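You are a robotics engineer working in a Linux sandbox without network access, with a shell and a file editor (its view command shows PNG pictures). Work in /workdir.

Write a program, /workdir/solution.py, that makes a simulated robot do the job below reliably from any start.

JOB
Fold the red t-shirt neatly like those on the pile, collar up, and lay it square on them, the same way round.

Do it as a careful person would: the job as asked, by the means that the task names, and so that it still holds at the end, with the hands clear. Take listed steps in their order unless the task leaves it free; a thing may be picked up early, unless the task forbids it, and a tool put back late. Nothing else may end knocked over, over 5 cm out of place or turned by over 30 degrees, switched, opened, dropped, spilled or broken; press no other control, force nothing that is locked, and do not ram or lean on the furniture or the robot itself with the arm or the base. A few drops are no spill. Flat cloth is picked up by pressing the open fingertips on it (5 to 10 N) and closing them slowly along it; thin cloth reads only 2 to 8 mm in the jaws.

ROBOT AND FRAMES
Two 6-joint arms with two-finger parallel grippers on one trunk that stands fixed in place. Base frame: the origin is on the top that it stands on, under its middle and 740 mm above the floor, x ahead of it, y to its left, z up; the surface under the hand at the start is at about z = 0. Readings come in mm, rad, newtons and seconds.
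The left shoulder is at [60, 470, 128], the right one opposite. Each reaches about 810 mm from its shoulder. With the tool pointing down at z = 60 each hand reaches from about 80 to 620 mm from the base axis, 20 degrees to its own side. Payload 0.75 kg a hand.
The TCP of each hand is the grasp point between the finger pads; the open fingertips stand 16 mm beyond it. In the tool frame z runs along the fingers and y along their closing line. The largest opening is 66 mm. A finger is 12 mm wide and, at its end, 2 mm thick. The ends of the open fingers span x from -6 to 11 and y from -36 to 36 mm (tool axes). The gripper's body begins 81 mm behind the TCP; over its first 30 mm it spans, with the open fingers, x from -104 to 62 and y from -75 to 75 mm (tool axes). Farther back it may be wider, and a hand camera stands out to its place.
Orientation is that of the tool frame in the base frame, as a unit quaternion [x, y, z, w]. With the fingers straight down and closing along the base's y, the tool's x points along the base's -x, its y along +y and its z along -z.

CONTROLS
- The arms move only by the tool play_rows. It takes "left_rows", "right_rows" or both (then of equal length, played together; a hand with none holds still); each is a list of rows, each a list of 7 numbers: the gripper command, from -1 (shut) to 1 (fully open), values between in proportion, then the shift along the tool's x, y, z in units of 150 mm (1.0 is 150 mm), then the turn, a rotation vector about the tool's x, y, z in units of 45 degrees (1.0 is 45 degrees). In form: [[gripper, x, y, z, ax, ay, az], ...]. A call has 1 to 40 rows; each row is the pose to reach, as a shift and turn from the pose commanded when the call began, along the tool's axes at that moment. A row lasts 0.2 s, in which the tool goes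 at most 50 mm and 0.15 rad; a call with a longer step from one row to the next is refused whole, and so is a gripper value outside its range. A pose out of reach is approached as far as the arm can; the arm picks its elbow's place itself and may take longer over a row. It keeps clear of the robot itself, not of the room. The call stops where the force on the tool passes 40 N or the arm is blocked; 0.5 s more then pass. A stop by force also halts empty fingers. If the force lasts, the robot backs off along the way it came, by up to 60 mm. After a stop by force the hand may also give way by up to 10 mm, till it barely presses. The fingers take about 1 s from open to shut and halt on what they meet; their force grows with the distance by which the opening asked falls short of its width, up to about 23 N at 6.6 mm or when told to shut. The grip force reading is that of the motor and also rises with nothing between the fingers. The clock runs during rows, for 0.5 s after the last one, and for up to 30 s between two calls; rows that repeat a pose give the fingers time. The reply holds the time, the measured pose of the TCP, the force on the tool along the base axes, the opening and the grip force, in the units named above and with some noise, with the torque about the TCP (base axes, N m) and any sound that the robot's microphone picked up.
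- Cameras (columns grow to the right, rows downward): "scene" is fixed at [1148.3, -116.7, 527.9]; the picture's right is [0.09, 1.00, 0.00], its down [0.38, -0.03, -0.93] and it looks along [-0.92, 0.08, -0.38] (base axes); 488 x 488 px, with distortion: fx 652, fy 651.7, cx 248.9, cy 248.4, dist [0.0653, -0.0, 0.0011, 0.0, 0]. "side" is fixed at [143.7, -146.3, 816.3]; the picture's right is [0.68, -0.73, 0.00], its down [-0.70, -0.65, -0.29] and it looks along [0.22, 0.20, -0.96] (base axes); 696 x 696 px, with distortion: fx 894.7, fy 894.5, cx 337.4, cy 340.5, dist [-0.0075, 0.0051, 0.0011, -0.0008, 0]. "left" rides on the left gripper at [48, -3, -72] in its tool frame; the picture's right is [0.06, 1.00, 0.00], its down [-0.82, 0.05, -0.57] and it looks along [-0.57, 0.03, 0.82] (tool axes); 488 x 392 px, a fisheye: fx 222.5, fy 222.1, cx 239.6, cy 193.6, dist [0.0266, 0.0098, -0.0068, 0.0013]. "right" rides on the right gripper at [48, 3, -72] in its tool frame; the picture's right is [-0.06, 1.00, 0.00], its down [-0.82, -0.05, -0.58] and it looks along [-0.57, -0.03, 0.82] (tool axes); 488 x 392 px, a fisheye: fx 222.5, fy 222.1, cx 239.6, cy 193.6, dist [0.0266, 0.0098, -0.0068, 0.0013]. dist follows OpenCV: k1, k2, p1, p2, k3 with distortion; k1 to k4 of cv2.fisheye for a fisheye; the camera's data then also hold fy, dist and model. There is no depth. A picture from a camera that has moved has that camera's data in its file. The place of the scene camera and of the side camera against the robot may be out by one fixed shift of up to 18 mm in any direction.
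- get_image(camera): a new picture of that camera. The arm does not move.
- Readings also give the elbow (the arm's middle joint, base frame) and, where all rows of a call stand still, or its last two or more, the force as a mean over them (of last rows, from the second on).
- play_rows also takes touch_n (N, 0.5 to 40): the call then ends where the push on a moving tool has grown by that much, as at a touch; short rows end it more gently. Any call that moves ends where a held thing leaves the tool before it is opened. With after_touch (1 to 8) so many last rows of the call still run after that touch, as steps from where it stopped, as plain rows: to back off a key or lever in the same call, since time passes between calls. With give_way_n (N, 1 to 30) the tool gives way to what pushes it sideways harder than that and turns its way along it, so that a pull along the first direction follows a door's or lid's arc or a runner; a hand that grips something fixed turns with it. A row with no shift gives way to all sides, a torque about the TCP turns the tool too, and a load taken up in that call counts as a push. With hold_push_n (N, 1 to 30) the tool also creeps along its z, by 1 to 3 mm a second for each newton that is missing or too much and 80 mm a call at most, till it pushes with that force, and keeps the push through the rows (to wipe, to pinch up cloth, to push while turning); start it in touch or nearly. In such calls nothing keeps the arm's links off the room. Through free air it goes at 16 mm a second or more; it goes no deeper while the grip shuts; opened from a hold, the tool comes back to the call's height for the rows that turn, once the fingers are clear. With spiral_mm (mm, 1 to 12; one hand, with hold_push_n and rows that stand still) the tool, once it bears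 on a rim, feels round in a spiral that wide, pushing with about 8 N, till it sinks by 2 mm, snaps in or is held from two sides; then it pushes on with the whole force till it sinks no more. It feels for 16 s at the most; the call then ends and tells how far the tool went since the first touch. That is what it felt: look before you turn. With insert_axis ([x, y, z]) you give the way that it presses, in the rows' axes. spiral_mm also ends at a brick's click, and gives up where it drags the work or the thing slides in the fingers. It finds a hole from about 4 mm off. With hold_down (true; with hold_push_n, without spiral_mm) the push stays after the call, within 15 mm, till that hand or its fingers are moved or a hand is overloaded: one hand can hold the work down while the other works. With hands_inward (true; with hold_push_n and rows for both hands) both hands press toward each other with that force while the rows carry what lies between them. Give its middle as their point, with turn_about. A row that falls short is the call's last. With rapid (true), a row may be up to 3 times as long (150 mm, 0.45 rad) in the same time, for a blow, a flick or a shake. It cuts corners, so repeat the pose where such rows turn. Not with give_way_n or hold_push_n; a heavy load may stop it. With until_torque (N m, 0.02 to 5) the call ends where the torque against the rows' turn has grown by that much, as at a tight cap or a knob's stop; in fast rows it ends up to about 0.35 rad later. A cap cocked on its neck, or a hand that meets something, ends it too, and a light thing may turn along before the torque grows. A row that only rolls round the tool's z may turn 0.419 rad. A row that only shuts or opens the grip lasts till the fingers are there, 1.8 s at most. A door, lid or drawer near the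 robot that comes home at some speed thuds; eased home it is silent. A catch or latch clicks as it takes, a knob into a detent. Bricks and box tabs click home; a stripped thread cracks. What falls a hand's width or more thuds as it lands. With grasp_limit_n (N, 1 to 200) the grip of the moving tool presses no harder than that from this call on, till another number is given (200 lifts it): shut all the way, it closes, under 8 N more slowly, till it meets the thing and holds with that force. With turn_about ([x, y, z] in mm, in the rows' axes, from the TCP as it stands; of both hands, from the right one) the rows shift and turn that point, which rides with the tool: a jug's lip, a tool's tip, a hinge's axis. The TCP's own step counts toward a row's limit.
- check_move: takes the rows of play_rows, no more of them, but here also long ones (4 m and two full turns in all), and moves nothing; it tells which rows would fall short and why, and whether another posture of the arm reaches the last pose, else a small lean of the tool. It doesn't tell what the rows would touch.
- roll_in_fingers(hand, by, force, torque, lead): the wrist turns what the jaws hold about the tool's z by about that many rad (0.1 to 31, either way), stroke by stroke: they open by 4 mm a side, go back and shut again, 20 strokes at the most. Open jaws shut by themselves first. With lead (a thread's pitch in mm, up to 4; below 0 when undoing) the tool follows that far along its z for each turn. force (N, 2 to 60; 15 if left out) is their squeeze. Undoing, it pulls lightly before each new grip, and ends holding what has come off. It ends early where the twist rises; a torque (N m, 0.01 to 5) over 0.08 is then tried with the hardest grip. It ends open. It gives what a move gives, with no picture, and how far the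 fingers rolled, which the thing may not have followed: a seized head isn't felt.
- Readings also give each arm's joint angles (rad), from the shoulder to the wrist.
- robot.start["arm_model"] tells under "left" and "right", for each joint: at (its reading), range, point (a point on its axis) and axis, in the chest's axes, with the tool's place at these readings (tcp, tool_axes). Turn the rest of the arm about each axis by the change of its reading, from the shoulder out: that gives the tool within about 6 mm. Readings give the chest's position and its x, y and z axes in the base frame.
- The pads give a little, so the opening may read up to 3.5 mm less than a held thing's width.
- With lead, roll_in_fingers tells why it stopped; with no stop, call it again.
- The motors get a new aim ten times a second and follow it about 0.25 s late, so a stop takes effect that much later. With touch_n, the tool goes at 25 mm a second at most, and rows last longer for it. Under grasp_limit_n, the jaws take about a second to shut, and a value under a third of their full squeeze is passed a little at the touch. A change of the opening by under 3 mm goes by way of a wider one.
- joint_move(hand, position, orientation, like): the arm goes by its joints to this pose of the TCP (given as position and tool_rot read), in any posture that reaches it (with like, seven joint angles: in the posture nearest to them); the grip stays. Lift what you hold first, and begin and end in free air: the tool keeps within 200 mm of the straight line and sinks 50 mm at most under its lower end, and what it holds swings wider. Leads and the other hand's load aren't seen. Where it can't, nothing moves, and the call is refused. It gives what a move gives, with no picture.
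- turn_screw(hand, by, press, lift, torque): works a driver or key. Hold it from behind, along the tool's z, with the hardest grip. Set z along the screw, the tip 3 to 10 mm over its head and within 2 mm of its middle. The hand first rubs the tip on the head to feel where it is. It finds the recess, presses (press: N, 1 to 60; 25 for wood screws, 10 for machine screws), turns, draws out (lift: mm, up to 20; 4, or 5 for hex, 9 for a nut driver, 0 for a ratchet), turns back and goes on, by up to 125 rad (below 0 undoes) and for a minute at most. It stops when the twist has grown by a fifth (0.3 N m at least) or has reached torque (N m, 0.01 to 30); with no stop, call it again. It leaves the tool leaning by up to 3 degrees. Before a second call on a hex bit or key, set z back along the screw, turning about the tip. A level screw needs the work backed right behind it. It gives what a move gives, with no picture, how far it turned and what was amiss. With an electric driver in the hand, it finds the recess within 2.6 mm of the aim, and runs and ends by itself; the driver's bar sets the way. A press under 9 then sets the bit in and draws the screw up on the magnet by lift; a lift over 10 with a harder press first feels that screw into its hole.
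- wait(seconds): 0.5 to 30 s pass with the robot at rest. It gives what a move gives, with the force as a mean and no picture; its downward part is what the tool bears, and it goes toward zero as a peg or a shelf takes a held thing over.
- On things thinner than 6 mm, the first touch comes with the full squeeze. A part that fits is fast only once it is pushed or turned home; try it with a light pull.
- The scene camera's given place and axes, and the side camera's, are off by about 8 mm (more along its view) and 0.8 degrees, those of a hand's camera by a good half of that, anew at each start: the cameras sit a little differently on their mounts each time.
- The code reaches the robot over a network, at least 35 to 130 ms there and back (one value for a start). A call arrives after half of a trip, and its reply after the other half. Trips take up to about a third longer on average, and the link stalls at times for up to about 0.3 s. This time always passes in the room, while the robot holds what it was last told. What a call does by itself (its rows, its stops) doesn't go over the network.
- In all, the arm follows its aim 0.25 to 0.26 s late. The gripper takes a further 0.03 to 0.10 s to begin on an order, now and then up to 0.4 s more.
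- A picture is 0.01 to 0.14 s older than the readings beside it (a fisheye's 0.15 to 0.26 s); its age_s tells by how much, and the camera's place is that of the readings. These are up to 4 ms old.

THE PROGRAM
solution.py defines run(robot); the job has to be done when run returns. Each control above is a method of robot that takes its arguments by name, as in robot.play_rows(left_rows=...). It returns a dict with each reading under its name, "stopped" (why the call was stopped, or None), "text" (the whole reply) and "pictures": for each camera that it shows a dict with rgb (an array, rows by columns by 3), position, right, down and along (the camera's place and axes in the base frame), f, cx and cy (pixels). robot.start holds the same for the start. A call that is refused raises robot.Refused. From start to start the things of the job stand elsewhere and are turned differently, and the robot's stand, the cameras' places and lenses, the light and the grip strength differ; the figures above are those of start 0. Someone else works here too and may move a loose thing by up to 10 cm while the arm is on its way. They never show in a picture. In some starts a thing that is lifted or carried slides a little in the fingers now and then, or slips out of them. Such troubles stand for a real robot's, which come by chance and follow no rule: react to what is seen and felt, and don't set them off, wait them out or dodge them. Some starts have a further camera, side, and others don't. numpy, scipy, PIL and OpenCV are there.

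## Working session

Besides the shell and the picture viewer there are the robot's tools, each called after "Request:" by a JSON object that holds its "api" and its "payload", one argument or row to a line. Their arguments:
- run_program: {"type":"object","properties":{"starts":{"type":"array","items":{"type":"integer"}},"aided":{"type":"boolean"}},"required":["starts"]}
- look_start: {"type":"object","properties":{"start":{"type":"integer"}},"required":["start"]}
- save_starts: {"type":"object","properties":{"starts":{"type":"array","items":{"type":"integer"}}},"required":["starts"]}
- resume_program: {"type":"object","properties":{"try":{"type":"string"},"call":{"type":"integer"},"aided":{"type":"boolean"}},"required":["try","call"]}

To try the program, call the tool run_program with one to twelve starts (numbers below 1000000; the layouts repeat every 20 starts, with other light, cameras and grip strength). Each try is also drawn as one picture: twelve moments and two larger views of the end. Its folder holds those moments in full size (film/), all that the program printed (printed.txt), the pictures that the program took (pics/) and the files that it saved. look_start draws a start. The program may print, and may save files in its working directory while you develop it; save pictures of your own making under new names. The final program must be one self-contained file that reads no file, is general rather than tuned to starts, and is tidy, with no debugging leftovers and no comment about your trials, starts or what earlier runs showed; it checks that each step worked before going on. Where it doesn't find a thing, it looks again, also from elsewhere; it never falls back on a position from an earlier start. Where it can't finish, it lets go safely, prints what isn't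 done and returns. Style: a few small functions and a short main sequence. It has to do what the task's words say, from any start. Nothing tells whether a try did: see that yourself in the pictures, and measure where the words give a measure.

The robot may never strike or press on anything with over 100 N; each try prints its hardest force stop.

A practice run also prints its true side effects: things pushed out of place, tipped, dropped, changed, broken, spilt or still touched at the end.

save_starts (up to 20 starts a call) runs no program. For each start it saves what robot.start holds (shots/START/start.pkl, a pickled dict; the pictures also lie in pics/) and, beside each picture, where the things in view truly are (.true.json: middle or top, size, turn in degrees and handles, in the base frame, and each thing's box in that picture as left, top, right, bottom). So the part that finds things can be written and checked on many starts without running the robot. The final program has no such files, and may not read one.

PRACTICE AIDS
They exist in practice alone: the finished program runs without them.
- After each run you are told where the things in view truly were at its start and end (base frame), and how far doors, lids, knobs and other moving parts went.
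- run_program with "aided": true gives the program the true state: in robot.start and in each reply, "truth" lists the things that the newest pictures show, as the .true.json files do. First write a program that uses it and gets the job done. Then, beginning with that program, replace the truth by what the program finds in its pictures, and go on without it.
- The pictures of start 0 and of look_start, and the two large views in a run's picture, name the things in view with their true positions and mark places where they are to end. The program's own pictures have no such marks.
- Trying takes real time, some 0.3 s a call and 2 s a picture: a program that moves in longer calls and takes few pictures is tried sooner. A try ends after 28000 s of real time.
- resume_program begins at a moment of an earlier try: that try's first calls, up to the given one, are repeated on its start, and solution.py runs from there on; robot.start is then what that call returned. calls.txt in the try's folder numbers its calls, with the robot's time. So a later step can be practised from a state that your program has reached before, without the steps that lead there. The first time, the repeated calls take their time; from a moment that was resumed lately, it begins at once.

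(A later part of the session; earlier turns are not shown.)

```bash
cd /workdir && sed -n 620,900p solution.py
```

```text
    return np.r_[placed(place, (along, 0), z), place[2]]


def astride(middle, reach, leans):
    """Both hands this far to either side of a spot, leaning toward each other by the left's and the right's degrees."""
    place = middle[[0, 1, 3]]
    sides = {h: SIDE[h] * np.sign(np.cos(place[2])) for h in HANDS}
    return {h: (placed(place, (0, sides[h] * reach), middle[2]), tool(place[2] - sides[h] * np.pi / 2, rad(lean)))
            for h, lean in zip(HANDS, leans)}


def leans_for(strip):
    """The hands' leans to pinch the strip and to carry it. Turning them inward keeps the hanging sides tucked in."""
    return [pair if strip.place[1] < 0 else pair[::-1] for pair in ((37, 29), (49, 35))]


def landing(pile):
    """The spots by which the doubled strip is set on the pile's collar end, laid along it and left."""
    return [spot(pile, along, PILE_TOP + z) for along, z in ((-135, 262), (-117, 225), (87, 26), (97, 110))]


def fold_onto_pile(rig, strip, pile):
    """Lift the strip by its middle, so that it hangs double, and lay it on the pile; returns the pile's place."""
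    pinch_leans, leans = leans_for(strip)
    grips = astride(spot(strip.place, -4, 5), REACH, pinch_leans)
    hover(rig, grips, 0.5)
    confirm(rig, HANDS, rectangle(strip.size), STRIP.z, strip.place)
    pinch(rig, grips, 0.5, 3.1)
    a, b = (rig.tip(h) for h in HANDS)

    def hands_at(spots):
        return [astride(p, apart(a, b) / 2, leans) for p in spots]

    start = np.r_[(a + b) / 2, pile[2] + wrap(strip.place[2] - pile[2])]
    rig.carry(hands_at(between([start, np.r_[start[:2], 240, start[3]], landing(pile)[0]], 5)), SHUT, 25, hold=3)
    past_shirt = table_map(rig.shots(HANDS), PILE.z) * (local(pile, GRID)[..., 0] > -30)
    moved = moved_to(past_shirt, rectangle(PILE), pile, 0.06)
    if moved is not None:
        pile = fit_patch(past_shirt, moved, PILE).place
        rig.carry(hands_at(landing(pile)[:1]), SHUT, 15, hold=6, resume=True)
    check_hold(rig)
    rig.carry(hands_at(between(landing(pile)[:3], 5)), SHUT, 20, resume=True)
    release(rig, -0.3)
    rig.carry(hands_at(between(landing(pile)[2:], 5)[2:]), -0.3, 25, resume=True)
    return pile


# ---------------------------------------------------------------- sliding the pile

def course(place, goal):
    """The smooth way along which a push on one side takes the pile toward goal.

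    Returns the places on it, headed along the push, and the point to push on, along and across them.
    """
    length = apart(place, goal)
    turn = np.clip(wrap(goal[2] - place[2]), -length / 200, length / 200)
    slant = wrap(bearing(goal - place) - place[2] - turn / 2)
    quarter = round(slant / (np.pi / 2))
    bend = np.clip(6 * (slant - quarter * np.pi / 2), -length / 300, length / 300)
    f = np.linspace(0, 1, 9)
    angles = place[2] + quarter * np.pi / 2 + turn * f + bend * f * (1 - f)
    points = np.cumsum([(0, 0)] + [heading(a)[:2] for a in (angles[1:] + angles[:-1]) / 2], 0)
    points *= (goal - place)[:2] @ points[-1] / (points[-1] @ points[-1])
    return np.c_[place[:2] + points, angles], (-PILE_BASE[quarter % 2] / 2, np.clip(-5500 * turn / length, -20, 20))


def push_legs(place, goal):
    """The hand that pushes the pile to goal by the side of its lowest shirt; its way in, along and out."""
    h = "left" if place[1] + goal[1] > 0 else "right"
    places, (side, across) = course(place, goal)
    backward = np.cos(places[4, 2] + SIDE[h] * np.pi / 4) < 0

    def leg(i, gap=0, z=PUSH_HEIGHT):
        tip = placed(places[i], (side - gap, across), z)
        return tip, tool(places[i, 2] + np.pi, -PUSH_LEAN) if backward else tool(places[i, 2], PUSH_LEAN)

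    return (h, [leg(0, 48, 130), leg(0, 48, PUSH_HEIGHT + 10), leg(0, 20), leg(0, 3)], [leg(i) for i in range(1, 9)],
            [leg(8, 28, PUSH_HEIGHT + 7), leg(8, 38, 120)])


class Skimmer:
    """A hand that has felt for the table and keeps its fingertips just over it."""

    def __init__(self, rig, h, above):
        rig.carry([{h: above}], OPEN, 20)
        rig.press([h], OPEN, 5, 12)
        self.rig, self.h = rig, h
        self.table, self.trim = rig.tip(h)[2], 11
        if self.table < -8:  # the fingertips are beyond the table's edge
            self.table = 3
            rig.carry([{h: above}], OPEN, 20)

    def height(self):
        return self.rig.tip(self.h)[2] - self.table

    def go(self, legs):
        rise = (self.table + self.trim) * UP
        self.rig.carry([{self.h: (tip + rise, rotation)} for tip, rotation in legs], OPEN, 24, resume=True)
        if self.rig.reply[self.h + "_force"][2] > 8:
            self.table += np.clip(self.height(), 0, PUSH_HEIGHT)
        self.trim += 0.7 * np.clip(PUSH_HEIGHT - self.height(), -12, 12)


class Pile:
    """The pile as last seen, and its home: where it stood before it was first pushed."""

    def __init__(self):
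        self.place = self.home = self.seen = None
        self.shape = PILE
        self.offset = np.zeros(3)  # from the shirt that is seen on top to the pile under it

    def find(self, rig, near):
        """The motif lies toward the end away from the collar."""
        patch = measure(rig, "pile", PILE, near, np.pi / 2)
        if abs(patch.motif[0]) < 12:
            raise Trouble("I cannot tell which way round the pile lies")
        self.place = patch.place + (0, 0, np.pi * (patch.motif[0] < 0))

    def look(self, rig):
        self.seen = measure(rig, "pile", self.shape, self.place)
        self.place = np.r_[placed(self.seen.place, self.offset[:2], 0)[:2], self.seen.place[2] + self.offset[2]]

    def slide(self, rig, goal):
        h, way_in, along, way_out = push_legs(self.place, goal)
        rig.travel({k: (*rig.arms[h].reach(*way_in[0]), OPEN) if k == h else rest(k) for k in HANDS})
        confirm(rig, [h], rectangle(self.shape), self.shape.z, self.seen.place)
        hand = Skimmer(rig, h, way_in[1])
        for leg in way_in[2:]:
            hand.go([leg])
        start = self.place
        if self.home is None:
            self.home = start
        stride = 2 if apart(start, goal) > 120 else 4
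        for i in range(0, len(along), stride):
            if hand.height() > PILE_TOP / 2 - 2:
                raise Trouble("the fingertips ride too high to push the lowest shirt")
            hand.go(along[i:i + stride])
            self.place = start + (i + stride) / len(along) * (goal - start)
        rig.carry([{h: leg} for leg in way_out], OPEN, 25, resume=True)


def awkwardness(rig, legs, lean=15):
    """How much the hands would have to strain, and to lean beyond what is asked, on these legs."""
    cost = 0
    for leg in legs:
        for h, (tip, rotation) in leg.items():
            pose = rig.arms[h].reach(tip, rotation)
            cost += rig.arms[h].strain(pose) + ((pose[1] * rotation.inv()).magnitude() / rad(lean)) ** 2
    return cost


def staging_place(rig, pile, strip):
    """Where, one push away at most and clear of the strip, both hands lay the shirt on the pile most easily."""
    inward, rim_points = -np.sign(pile[1] * np.cos(pile[2])) * np.pi / 2, edge_points(rectangle(PILE_BASE), 30)[0]
    options = [(0, pile)]
    for length in range(40, 441, 20):
        for turn in rad(np.arange(-60, 61, 10)):
            goal = pile + length * heading(pile[2] + inward + turn / 2) + (0, 0, turn)
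            gap = (np.abs(local(strip.place, placed(goal, rim_points, 0))) - strip.size / 2).max(1).min()
            if abs(turn) < length / 220 and gap > 32 and 0 < goal[1] * np.sign(pile[1]) < 300:
                options.append((2 + length / 300 + (turn / rad(40)) ** 2, goal))

    def cost(option):
        hang, _, end, _ = (astride(p, REACH, leans_for(strip)[1]) for p in landing(option[1]))
        return option[0] + awkwardness(rig, [hang], 30) + awkwardness(rig, [end])

    return min(options, key=cost)[1]


# ---------------------------------------------------------------- the job

def let_go(rig):
    """Lay whatever the hands hold down where they took it, spread it, and draw them back along their fingers."""
    if rig.picked:
        with suppress(Trouble):
            rig.carry([{h: (np.r_[tip[:2], max(tip[2] + 8, share * rig.tip(h)[2])], rotation)
                        for h, (tip, rotation) in rig.picked.items()} for share in (1, 0)], SHUT, 20)
            rig.press(HANDS, SHUT, 5, 4)
            rig.press(HANDS, 0.5, 5)
        with suppress(Trouble):
            release(rig, 0.5)
    for h in HANDS:
        if rig.tip(h)[2] < 80:
            position, rotation = rig.pose(h)
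            with suppress(Trouble):
                rig.move([{h: (position - 70 * rotation.apply(UP), rotation, rig.arms[h].grip)}], 25)
    with suppress(Trouble):
        rig.travel({h: rest(h) for h in HANDS})


def attempt(step, rig, *args):
    """Do a step. Each looks afresh at its work, so after letting go it can be tried again."""
    for tries_left in (2, 1, 0):
        rig.strict = tries_left > 0
        try:
            return step(rig, *args)
        except Trouble as trouble:
            let_go(rig)
            if not tries_left:
                raise
            print(f"Trying again: {trouble}.")


def make_strip(rig, pile):
    shirt, near = find_things(rig)
    pile.find(rig, near)
    return fold_sides(rig, shirt, pile.place)


def check_strip(rig, place):
    strip = measure(rig, "half-folded shirt", STRIP, place)
    if strip.motif[0] > -30 or strip.size[0] < 370 or strip.size[1] > 230:
        raise Trouble("the sides do not lie folded under the front")
    return strip


def fetch_pile(rig, pile, strip):
    for _ in range(3):
        pile.look(rig)
        goal = staging_place(rig, pile.place, strip)
        if goal is pile.place:
            return
        pile.slide(rig, goal)
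    raise Trouble("the pile is not within reach of both hands")


def stack(rig, pile, strip):
    pile.place = fold_onto_pile(rig, check_strip(rig, strip.place), pile.place)
    pile.shape = PACKET


def check_stack(rig, pile):
    packet = measure(rig, "folded shirt", PACKET, pile.place)
    offset = np.r_[local(packet.place, pile.place), pile.place[2] - packet.place[2]]
    if any(np.abs(offset) > (30, 30, rad(15))) or packet.motif[0] < 12 or any(packet.size > PILE_BASE + 45):
        raise Trouble("it does not lie square and collar up")
    pile.offset = offset


def return_pile(rig, pile):
    for allowed in (25, 25, 32, 40):
        pile.look(rig)
        if apart(pile.place, pile.home) < allowed and abs(pile.place[2] - pile.home[2]) < rad(20):
            return
        pile.slide(rig, pile.home)
    raise Trouble("it keeps ending beside it")


def run(robot):
    rig, pile = Rig(robot), Pile()
    try:
        strip = attempt(check_strip, rig, attempt(make_strip, rig, pile))
        attempt(fetch_pile, rig, pile, strip)
        attempt(stack, rig, pile, strip)
        attempt(check_stack, rig, pile)
    except Trouble as trouble:
        print(f"Not done: the shirt is not folded neatly onto the pile; {trouble}.")
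    try:
        if pile.home is not None:
            attempt(return_pile, rig, pile)
    except Trouble as trouble:
        print(f"Not done: the pile is not back in its place; {trouble}.")
    let_go(rig)
```

Request:
{"api": "run_program", "payload": {
  "starts": [112,113,114,115,116,117,118,119,120,121,122,123]
}}

```text
start 112: the program ran to its end; ended at 151 s after 76 calls; force stops 0; side effects: none; picture: runs/039_start112/film.png
truly, at the start (base frame, mm): red t-shirt middle [282.0, 0.0, 2.0], its own corners (two of the hem, then the upper outer ends) [[542.0, -117.0, 2.0], [476.0, 209.0, 2.0], [119.0, 224.0, 3.0], [220.0, -270.0, 3.0]], the middle of its top edge [83.0, -41.0, 2.0], 100% lying open; folded red t-shirt middle [394.0, 402.0, 31.0], turned 94.0 degrees; folded red t-shirt middle [392.0, 409.0, 10.0], turned 91.0 degrees
truly, at the end (base frame, mm): red t-shirt middle [403.0, 413.0, 58.0], its own corners (two of the hem, then the upper outer ends) [[339.0, 367.0, 43.0], [332.0, 494.0, 53.0], [376.0, 396.0, 53.0], [336.0, 458.0, 62.0]], the middle of its top edge [288.0, 416.0, 43.0], 27% lying open; folded red t-shirt middle [399.0, 410.0, 31.0], turned 91.0 degrees; folded red t-shirt middle [398.0, 411.0, 10.0], turned 91.0 degrees

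start 113: the program ran to its end; ended at 139 s after 76 calls; force stops 0; side effects: none; picture: runs/039_start113/film.png
truly, at the start (base frame, mm): red t-shirt middle [257.0, 45.0, 2.0], its own corners (two of the hem, then the upper outer ends) [[506.0, -93.0, 2.0], [467.0, 238.0, 2.0], [113.0, 283.0, 3.0], [173.0, -219.0, 3.0]], the middle of its top edge [55.0, 22.0, 2.0], 100% lying open; folded red t-shirt middle [329.0, 444.0, 31.0], turned 92.0 degrees; folded red t-shirt middle [329.0, 452.0, 10.0], turned 89.0 degrees
truly, at the end (base frame, mm): red t-shirt middle [340.0, 459.0, 57.0], its own corners (two of the hem, then the upper outer ends) [[253.0, 440.0, 51.0], [260.0, 515.0, 49.0], [263.0, 478.0, 57.0], [291.0, 514.0, 70.0]], the middle of its top edge [226.0, 453.0, 43.0], 27% lying open; folded red t-shirt middle [338.0, 453.0, 31.0], turned 89.0 degrees; folded red t-shirt middle [338.0, 455.0, 10.0], turned 89.0 degrees

start 114: the program ran to its end; ended at 142 s after 76 calls; force stops 0; side effects: none; picture: runs/039_start114/film.png
truly, at the start (base frame, mm): red t-shirt middle [296.0, 31.0, 2.0], its own corners (two of the hem, then the upper outer ends) [[525.0, -139.0, 2.0], [530.0, 194.0, 2.0], [185.0, 285.0, 3.0], [177.0, -219.0, 3.0]], the middle of its top edge [93.0, 34.0, 2.0], 100% lying open; folded red t-shirt middle [383.0, 373.0, 31.0], turned 115.0 degrees; folded red t-shirt middle [380.0, 383.0, 10.0], turned 113.0 degrees
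truly, at the end (base frame, mm): red t-shirt middle [400.0, 388.0, 56.0], its own corners (two of the hem, then the upper outer ends) [[324.0, 325.0, 45.0], [320.0, 385.0, 47.0], [357.0, 395.0, 58.0], [332.0, 424.0, 64.0]], the middle of its top edge [291.0, 348.0, 43.0], 27% lying open; folded red t-shirt middle [389.0, 385.0, 31.0], turned 111.0 degrees; folded red t-shirt middle [390.0, 389.0, 10.0], turned 111.0 degrees

start 115: the program ran to its end; ended at 141 s after 76 calls; force stops 0; side effects: none; picture: runs/039_start115/film.png
truly, at the start (base frame, mm): red t-shirt middle [265.0, 63.0, 2.0], its own corners (two of the hem, then the upper outer ends) [[499.0, -100.0, 2.0], [494.0, 233.0, 2.0], [146.0, 313.0, 3.0], [154.0, -191.0, 3.0]], the middle of its top edge [62.0, 60.0, 2.0], 100% lying open; folded red t-shirt middle [393.0, 470.0, 31.0], turned 105.0 degrees; folded red t-shirt middle [391.0, 473.0, 10.0], turned 102.0 degrees
truly, at the end (base frame, mm): red t-shirt middle [403.0, 477.0, 58.0], its own corners (two of the hem, then the upper outer ends) [[337.0, 450.0, 46.0], [338.0, 493.0, 50.0], [349.0, 465.0, 47.0], [327.0, 503.0, 66.0]], the middle of its top edge [288.0, 446.0, 40.0], 26% lying open; folded red t-shirt middle [402.0, 479.0, 31.0], turned 102.0 degrees; folded red t-shirt middle [400.0, 476.0, 10.0], turned 102.0 degrees

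start 116: the program ran to its end; ended at 142 s after 76 calls; force stops 0; side effects: none; picture: runs/039_start116/film.png
truly, at the start (base frame, mm): red t-shirt middle [281.0, 72.0, 2.0], its own corners (two of the hem, then the upper outer ends) [[518.0, -86.0, 2.0], [506.0, 246.0, 2.0], [158.0, 320.0, 3.0], [175.0, -184.0, 3.0]], the middle of its top edge [78.0, 65.0, 2.0], 100% lying open; folded red t-shirt middle [373.0, 495.0, 31.0], turned 98.0 degrees; folded red t-shirt middle [371.0, 498.0, 10.0], turned 95.0 degrees
truly, at the end (base frame, mm): red t-shirt middle [379.0, 506.0, 59.0], its own corners (two of the hem, then the upper outer ends) [[284.0, 475.0, 48.0], [292.0, 526.0, 52.0], [318.0, 484.0, 60.0], [319.0, 542.0, 78.0]], the middle of its top edge [275.0, 492.0, 43.0], 27% lying open; folded red t-shirt middle [377.0, 503.0, 31.0], turned 96.0 degrees; folded red t-shirt middle [375.0, 501.0, 10.0], turned 95.0 degrees

start 117: the program ran to its end; ended at 148 s after 76 calls; force stops 0; side effects: none; picture: runs/039_start117/film.png
truly, at the start (base frame, mm): red t-shirt middle [309.0, 103.0, 2.0], its own corners (two of the hem, then the upper outer ends) [[541.0, -62.0, 2.0], [540.0, 270.0, 2.0], [193.0, 355.0, 3.0], [195.0, -150.0, 3.0]], the middle of its top edge [106.0, 102.0, 2.0], 100% lying open; folded red t-shirt middle [369.0, 534.0, 31.0], turned 98.0 degrees
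truly, at the end (base frame, mm): red t-shirt middle [379.0, 547.0, 59.0], its own corners (two of the hem, then the upper outer ends) [[292.0, 513.0, 46.0], [297.0, 571.0, 45.0], [310.0, 544.0, 56.0], [332.0, 584.0, 77.0]], the middle of its top edge [274.0, 529.0, 43.0], 27% lying open; folded red t-shirt middle [376.0, 539.0, 31.0], turned 95.0 degrees; folded red t-shirt middle [375.0, 537.0, 10.0], turned 95.0 degrees

start 118: the program ran to its end; ended at 144 s after 76 calls; force stops 0; side effects: none; picture: runs/039_start118/film.png
truly, at the start (base frame, mm): red t-shirt middle [285.0, 16.0, 2.0], its own corners (two of the hem, then the upper outer ends) [[532.0, -126.0, 2.0], [499.0, 205.0, 2.0], [146.0, 256.0, 3.0], [196.0, -246.0, 3.0]], the middle of its top edge [83.0, -4.0, 2.0], 100% lying open; folded red t-shirt middle [312.0, 417.0, 31.0], turned 107.0 degrees; folded red t-shirt middle [310.0, 421.0, 10.0], turned 105.0 degrees
truly, at the end (base frame, mm): red t-shirt middle [330.0, 430.0, 60.0], its own corners (two of the hem, then the upper outer ends) [[252.0, 388.0, 48.0], [231.0, 439.0, 56.0], [291.0, 435.0, 60.0], [263.0, 465.0, 80.0]], the middle of its top edge [223.0, 409.0, 43.0], 25% lying open; folded red t-shirt middle [320.0, 428.0, 31.0], turned 103.0 degrees; folded red t-shirt middle [319.0, 426.0, 10.0], turned 103.0 degrees

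start 119: the program ran to its end; ended at 140 s after 76 calls; force stops 0; side effects: none; picture: runs/039_start119/film.png
truly, at the start (base frame, mm): red t-shirt middle [287.0, -149.0, 2.0], its own corners (two of the hem, then the upper outer ends) [[546.0, -269.0, 2.0], [483.0, 58.0, 2.0], [127.0, 77.0, 3.0], [222.0, -418.0, 3.0]], the middle of its top edge [88.0, -187.0, 2.0], 100% lying open; folded red t-shirt middle [313.0, 364.0, 31.0], turned 95.0 degrees; folded red t-shirt middle [311.0, 370.0, 10.0], turned 92.0 degrees
truly, at the end (base frame, mm): red t-shirt middle [324.0, 375.0, 59.0], its own corners (two of the hem, then the upper outer ends) [[253.0, 378.0, 46.0], [244.0, 392.0, 46.0], [276.0, 319.0, 75.0], [270.0, 367.0, 51.0]], the middle of its top edge [215.0, 389.0, 50.0], 25% lying open; folded red t-shirt middle [319.0, 375.0, 31.0], turned 92.0 degrees; folded red t-shirt middle [316.0, 375.0, 10.0], turned 92.0 degrees

start 120: the program ran to its end; ended at 143 s after 76 calls; force stops 0; side effects: none; picture: runs/039_start120/film.png
truly, at the start (base frame, mm): red t-shirt middle [323.0, -59.0, 2.0], its own corners (two of the hem, then the upper outer ends) [[548.0, -233.0, 2.0], [560.0, 99.0, 2.0], [217.0, 198.0, 3.0], [199.0, -307.0, 3.0]], the middle of its top edge [120.0, -51.0, 2.0], 100% lying open; folded red t-shirt middle [391.0, 313.0, 31.0], turned 102.0 degrees; folded red t-shirt middle [389.0, 315.0, 10.0], turned 99.0 degrees
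truly, at the end (base frame, mm): red t-shirt middle [403.0, 320.0, 59.0], its own corners (two of the hem, then the upper outer ends) [[326.0, 302.0, 47.0], [312.0, 334.0, 49.0], [367.0, 268.0, 69.0], [321.0, 319.0, 55.0]], the middle of its top edge [298.0, 312.0, 43.0], 26% lying open; folded red t-shirt middle [405.0, 322.0, 31.0], turned 99.0 degrees; folded red t-shirt middle [404.0, 318.0, 10.0], turned 99.0 degrees

start 121: the program ran to its end; ended at 146 s after 76 calls; force stops 0; side effects: none; picture: runs/039_start121/film.png
truly, at the start (base frame, mm): red t-shirt middle [271.0, 11.0, 2.0], its own corners (two of the hem, then the upper outer ends) [[497.0, -162.0, 2.0], [507.0, 171.0, 2.0], [164.0, 267.0, 3.0], [149.0, -238.0, 3.0]], the middle of its top edge [68.0, 17.0, 2.0], 100% lying open; folded red t-shirt middle [340.0, 459.0, 31.0], turned 119.0 degrees; folded red t-shirt middle [338.0, 470.0, 10.0], turned 116.0 degrees
truly, at the end (base frame, mm): red t-shirt middle [351.0, 467.0, 58.0], its own corners (two of the hem, then the upper outer ends) [[306.0, 376.0, 47.0], [248.0, 459.0, 50.0], [343.0, 427.0, 49.0], [278.0, 490.0, 78.0]], the middle of its top edge [252.0, 423.0, 43.0], 26% lying open; folded red t-shirt middle [344.0, 462.0, 31.0], turned 117.0 degrees; folded red t-shirt middle [346.0, 468.0, 10.0], turned 117.0 degrees

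start 122: the program ran to its end; ended at 89 s after 48 calls; force stops 0; side effects: none; picture: runs/039_start122/film.png
truly, at the start (base frame, mm): red t-shirt middle [244.0, 203.0, 2.0], its own corners (two of the hem, then the upper outer ends) [[-11.0, 331.0, 2.0], [42.0, 2.0, 2.0], [397.0, -28.0, 3.0], [317.0, 470.0, 3.0]], the middle of its top edge [444.0, 235.0, 2.0], 100% lying open; folded red t-shirt middle [242.0, -248.0, 31.0], turned -66.0 degrees; folded red t-shirt middle [244.0, -258.0, 10.0], turned -69.0 degrees
truly, at the end (base frame, mm): red t-shirt middle [233.0, -266.0, 57.0], its own corners (two of the hem, then the upper outer ends) [[309.0, -210.0, 44.0], [348.0, -300.0, 48.0], [244.0, -189.0, 61.0], [265.0, -343.0, 59.0]], the middle of its top edge [329.0, -216.0, 46.0], 25% lying open; folded red t-shirt middle [242.0, -248.0, 31.0], turned -66.0 degrees; folded red t-shirt middle [244.0, -258.0, 10.0], turned -69.0 degrees

start 123: the program ran to its end; ended at 138 s after 76 calls; force stops 0; side effects: none; picture: runs/039_start123/film.png
truly, at the start (base frame, mm): red t-shirt middle [269.0, 44.0, 2.0], its own corners (two of the hem, then the upper outer ends) [[480.0, -148.0, 2.0], [518.0, 182.0, 2.0], [184.0, 308.0, 3.0], [126.0, -194.0, 3.0]], the middle of its top edge [67.0, 67.0, 2.0], 100% lying open; folded red t-shirt middle [334.0, 392.0, 31.0], turned 80.0 degrees; folded red t-shirt middle [337.0, 405.0, 10.0], turned 78.0 degrees
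truly, at the end (base frame, mm): red t-shirt middle [349.0, 395.0, 58.0], its own corners (two of the hem, then the upper outer ends) [[271.0, 392.0, 46.0], [283.0, 420.0, 45.0], [313.0, 383.0, 47.0], [304.0, 454.0, 69.0]], the middle of its top edge [237.0, 408.0, 43.0], 26% lying open; folded red t-shirt middle [338.0, 399.0, 31.0], turned 78.0 degrees; folded red t-shirt middle [340.0, 406.0, 10.0], turned 78.0 degrees
```

```bash
cd /workdir && for d in runs/039_start*; do echo "$d: $(cat $d/printed.txt | tr '\n' '|')  $(ls $d/pics | grep png | tail -3 | tr '\n' ' ') $(ls $d/film | tail -3 | tr '\n' ' ')"; done; ls runs/039_start112
```

```text
runs/039_start112:   080_left.png 082_left.png 096_left.png  09_124s.png 10_138s.png 11_151s.png 
runs/039_start113:   079_left.png 082_left.png 095_left.png  09_118s.png 10_132s.png 11_139s.png 
runs/039_start114:   079_left.png 082_left.png 095_left.png  09_120s.png 10_134s.png 11_142s.png 
runs/039_start115:   079_left.png 082_left.png 095_left.png  09_119s.png 10_133s.png 11_141s.png 
runs/039_start116:   079_left.png 082_left.png 095_left.png  09_120s.png 10_134s.png 11_142s.png 
runs/039_start117:   079_left.png 082_left.png 095_left.png  09_125s.png 10_140s.png 11_148s.png 
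runs/039_start118:   079_left.png 082_left.png 095_left.png  09_121s.png 10_136s.png 11_144s.png 
runs/039_start119:   079_left.png 082_left.png 095_left.png  09_112s.png 10_126s.png 11_140s.png 
runs/039_start120:   078_left.png 081_left.png 094_left.png  09_115s.png 10_129s.png 11_143s.png 
runs/039_start121:   079_left.png 082_left.png 095_left.png  09_123s.png 10_138s.png 11_146s.png 
runs/039_start122:   052_left.png 053_right.png 060_right.png  09_74s.png 10_87s.png 11_89s.png 
runs/039_start123:   079_left.png 082_left.png 095_left.png  09_112s.png 10_125s.png 11_138s.png 
calls.txt
film
film.png
pics
printed.txt
solution.py
```

View /workdir/runs/039_start122/film.png

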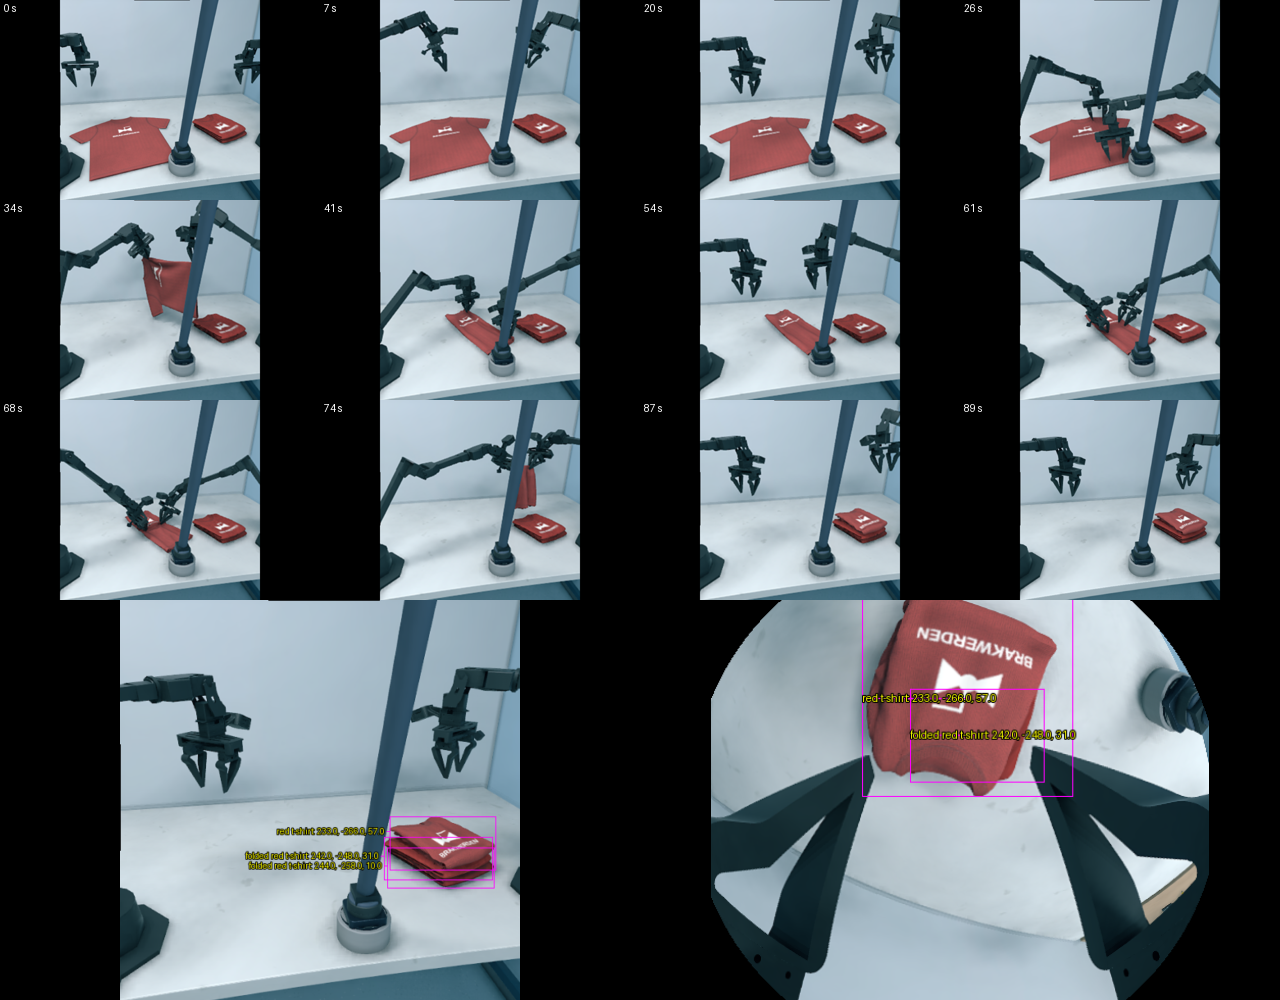

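```bash
cd /workdir && cat > dev/endsheet.py <<'EOF'
import sys, glob, os
from PIL import Image, ImageDraw
run = sys.argv[1]
dirs = sorted(glob.glob(f"runs/{run}_start*"), key=lambda d: int(d.split("start")[1]))
for part in range(0, len(dirs), 6):
    ds = dirs[part:part + 6]
    W, H = 330, 300
    sheet = Image.new("RGB", (W * 6, H * 3))
    for i, d in enumerate(ds):
        pics = sorted(p for p in glob.glob(d + "/pics/*.png") if not os.path.basename(p).startswith("000"))
        before, after = pics[10], pics[-1]
        for r, p in enumerate((before, after)):
            im = Image.open(p).convert("RGB").crop((130, 0, 360, 210)).resize((W, H), Image.LANCZOS)
            sheet.paste(im, (W * i, H * r))
        im = Image.open(sorted(glob.glob(d + "/film/*.png"))[-1]).convert("RGB").resize((W, H), Image.LANCZOS)
        sheet.paste(im, (W * i, 2 * H))
        ImageDraw.Draw(sheet).text((W * i + 4, 4), d.split("start")[1], fill=(0, 0, 255))
    sheet.save(f"view/end_{run}_{part // 6}.png")
EOF
python3 dev/endsheet.py 039; ls view/end_*
```

```text
view/end_039_0.png
view/end_039_1.png
```

View /workdir/view/end_039_0.png

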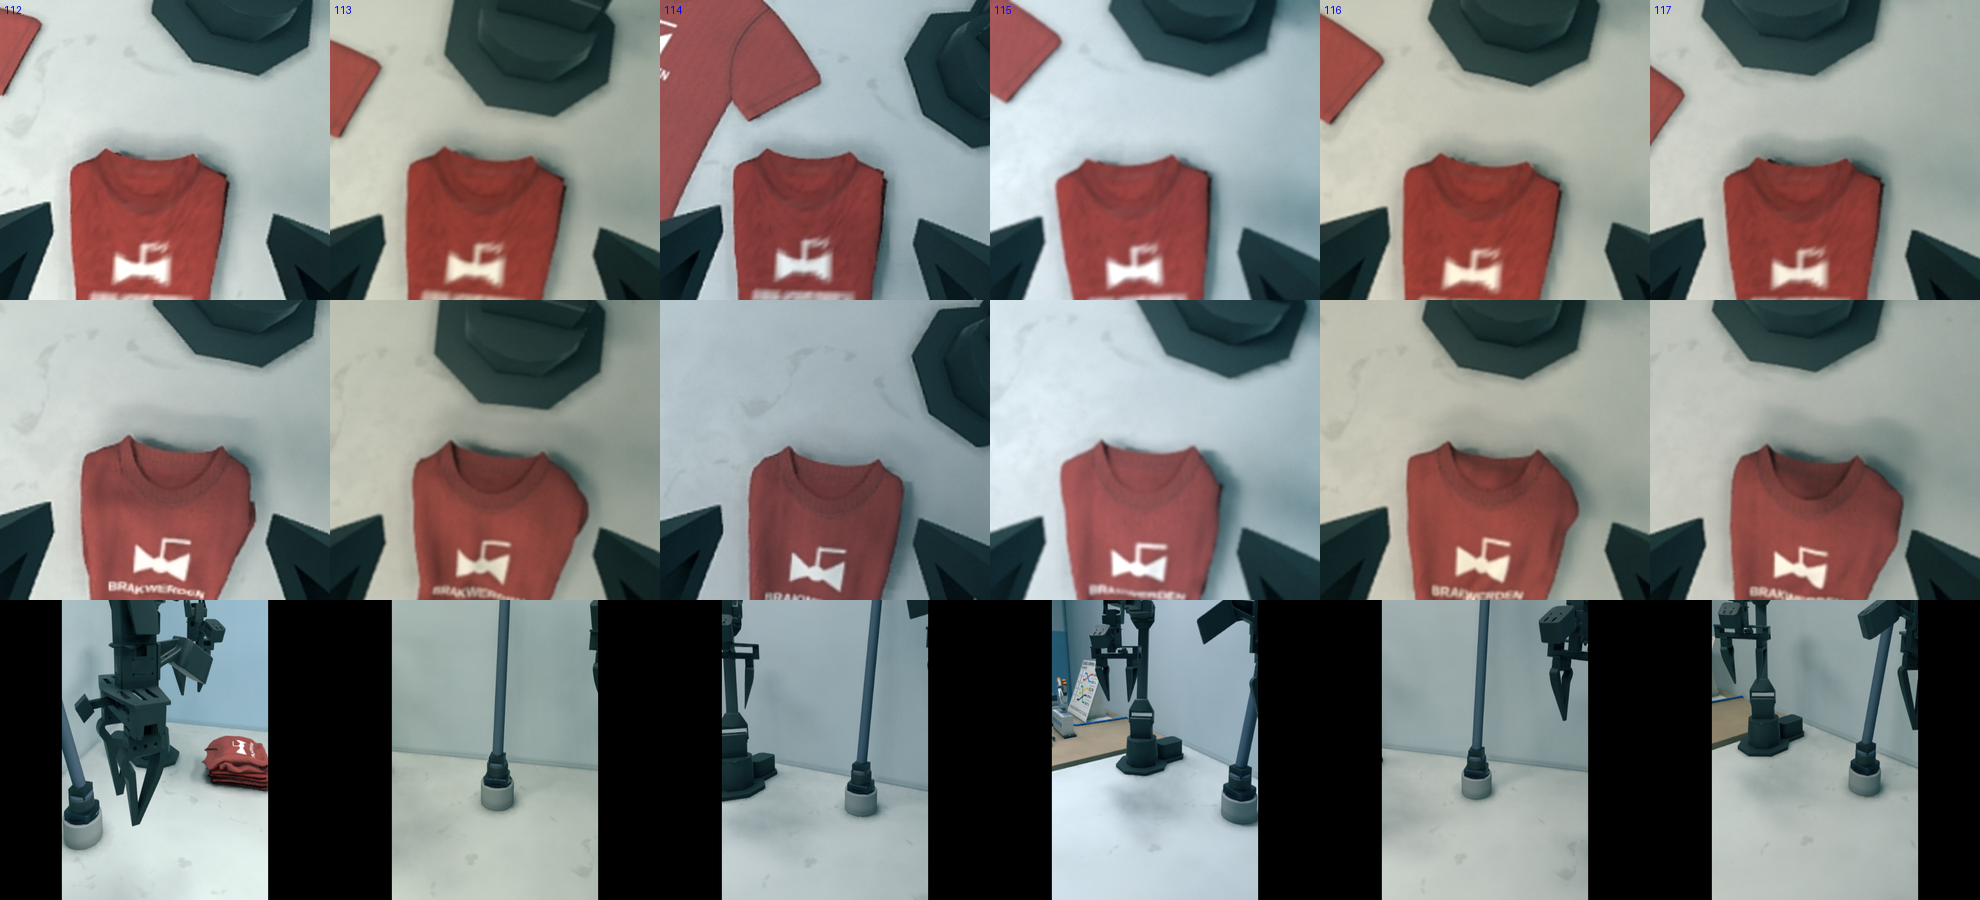

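View /workdir/view/end_039_1.png

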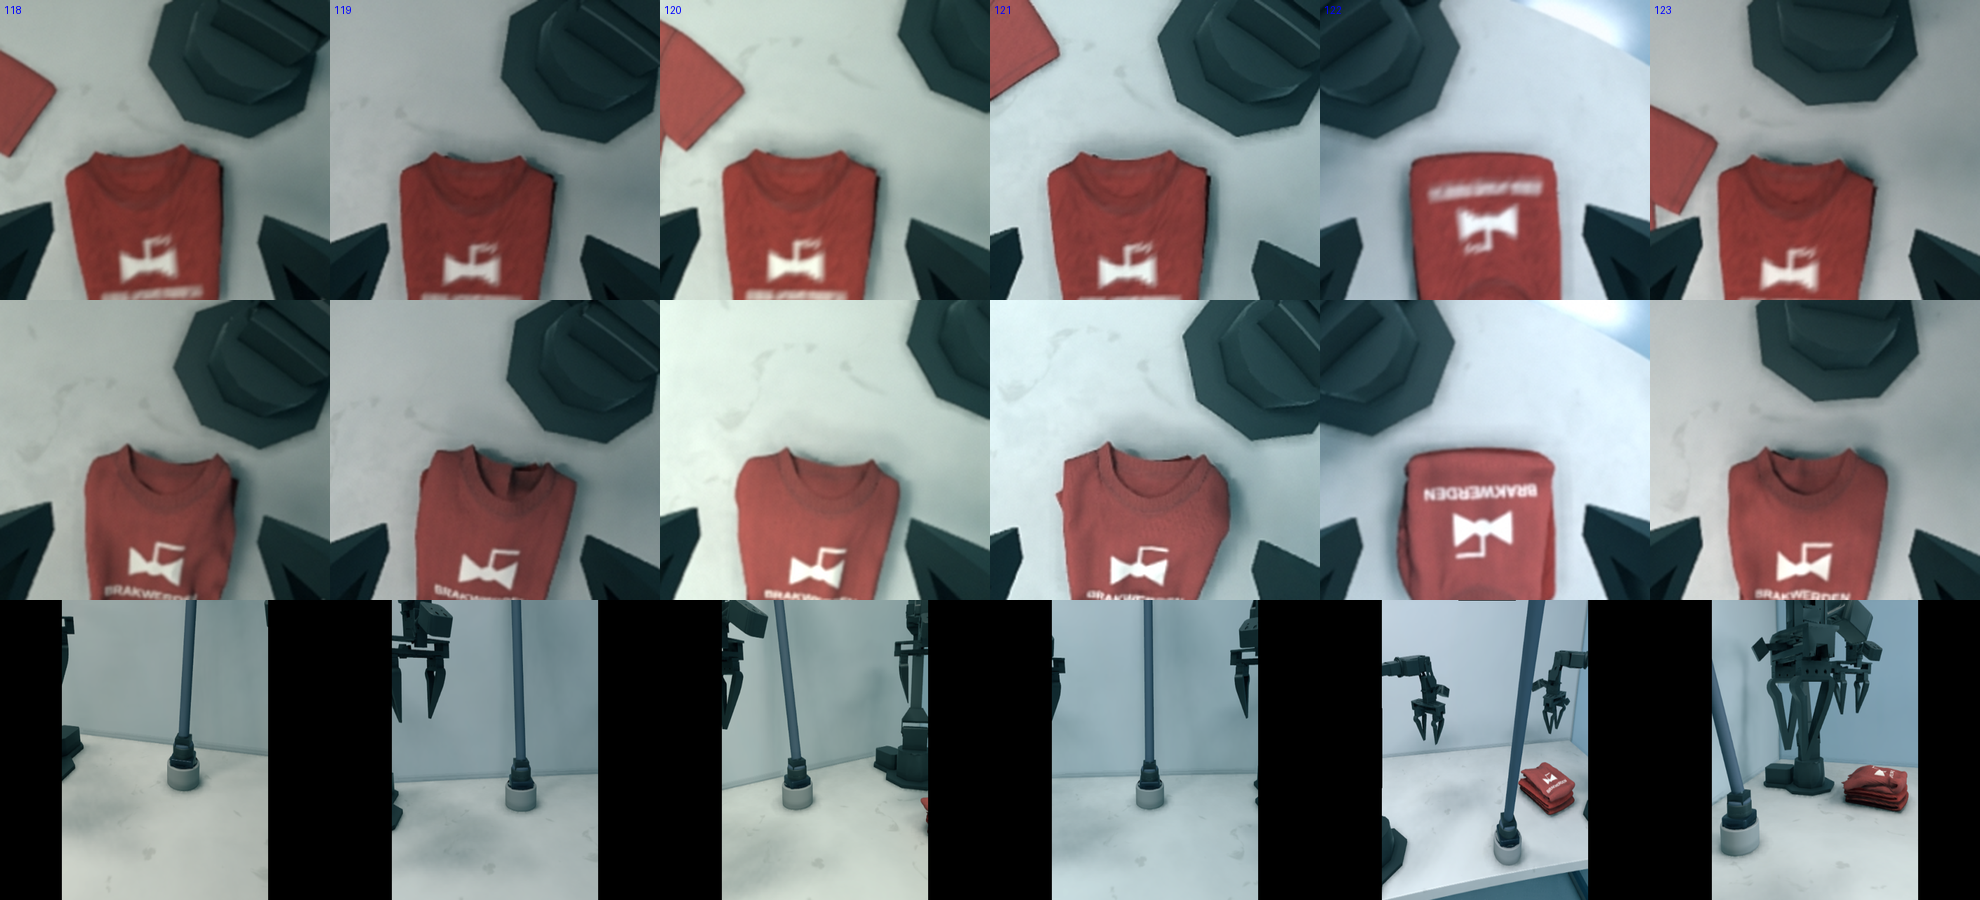

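```bash
cd /workdir && sed -i 's/crop((130, 0, 360, 210))/crop((140, 75, 350, 266))/; s/H \* 3))/H * 2))/' dev/endsheet.py && python3 - <<'EOF'
import re
s=open('/workdir/dev/endsheet.py').read()
s=re.sub(r'        im = Image.open\(sorted\(glob.glob\(d \+ "/film.*\n        sheet.paste\(im, \(W \* i, 2 \* H\)\)\n','',s)
open('/workdir/dev/endsheet.py','w').write(s)
EOF
python3 dev/endsheet.py 039; cp solution.py bak/v_e_final.py
```

```text
(no output)
```

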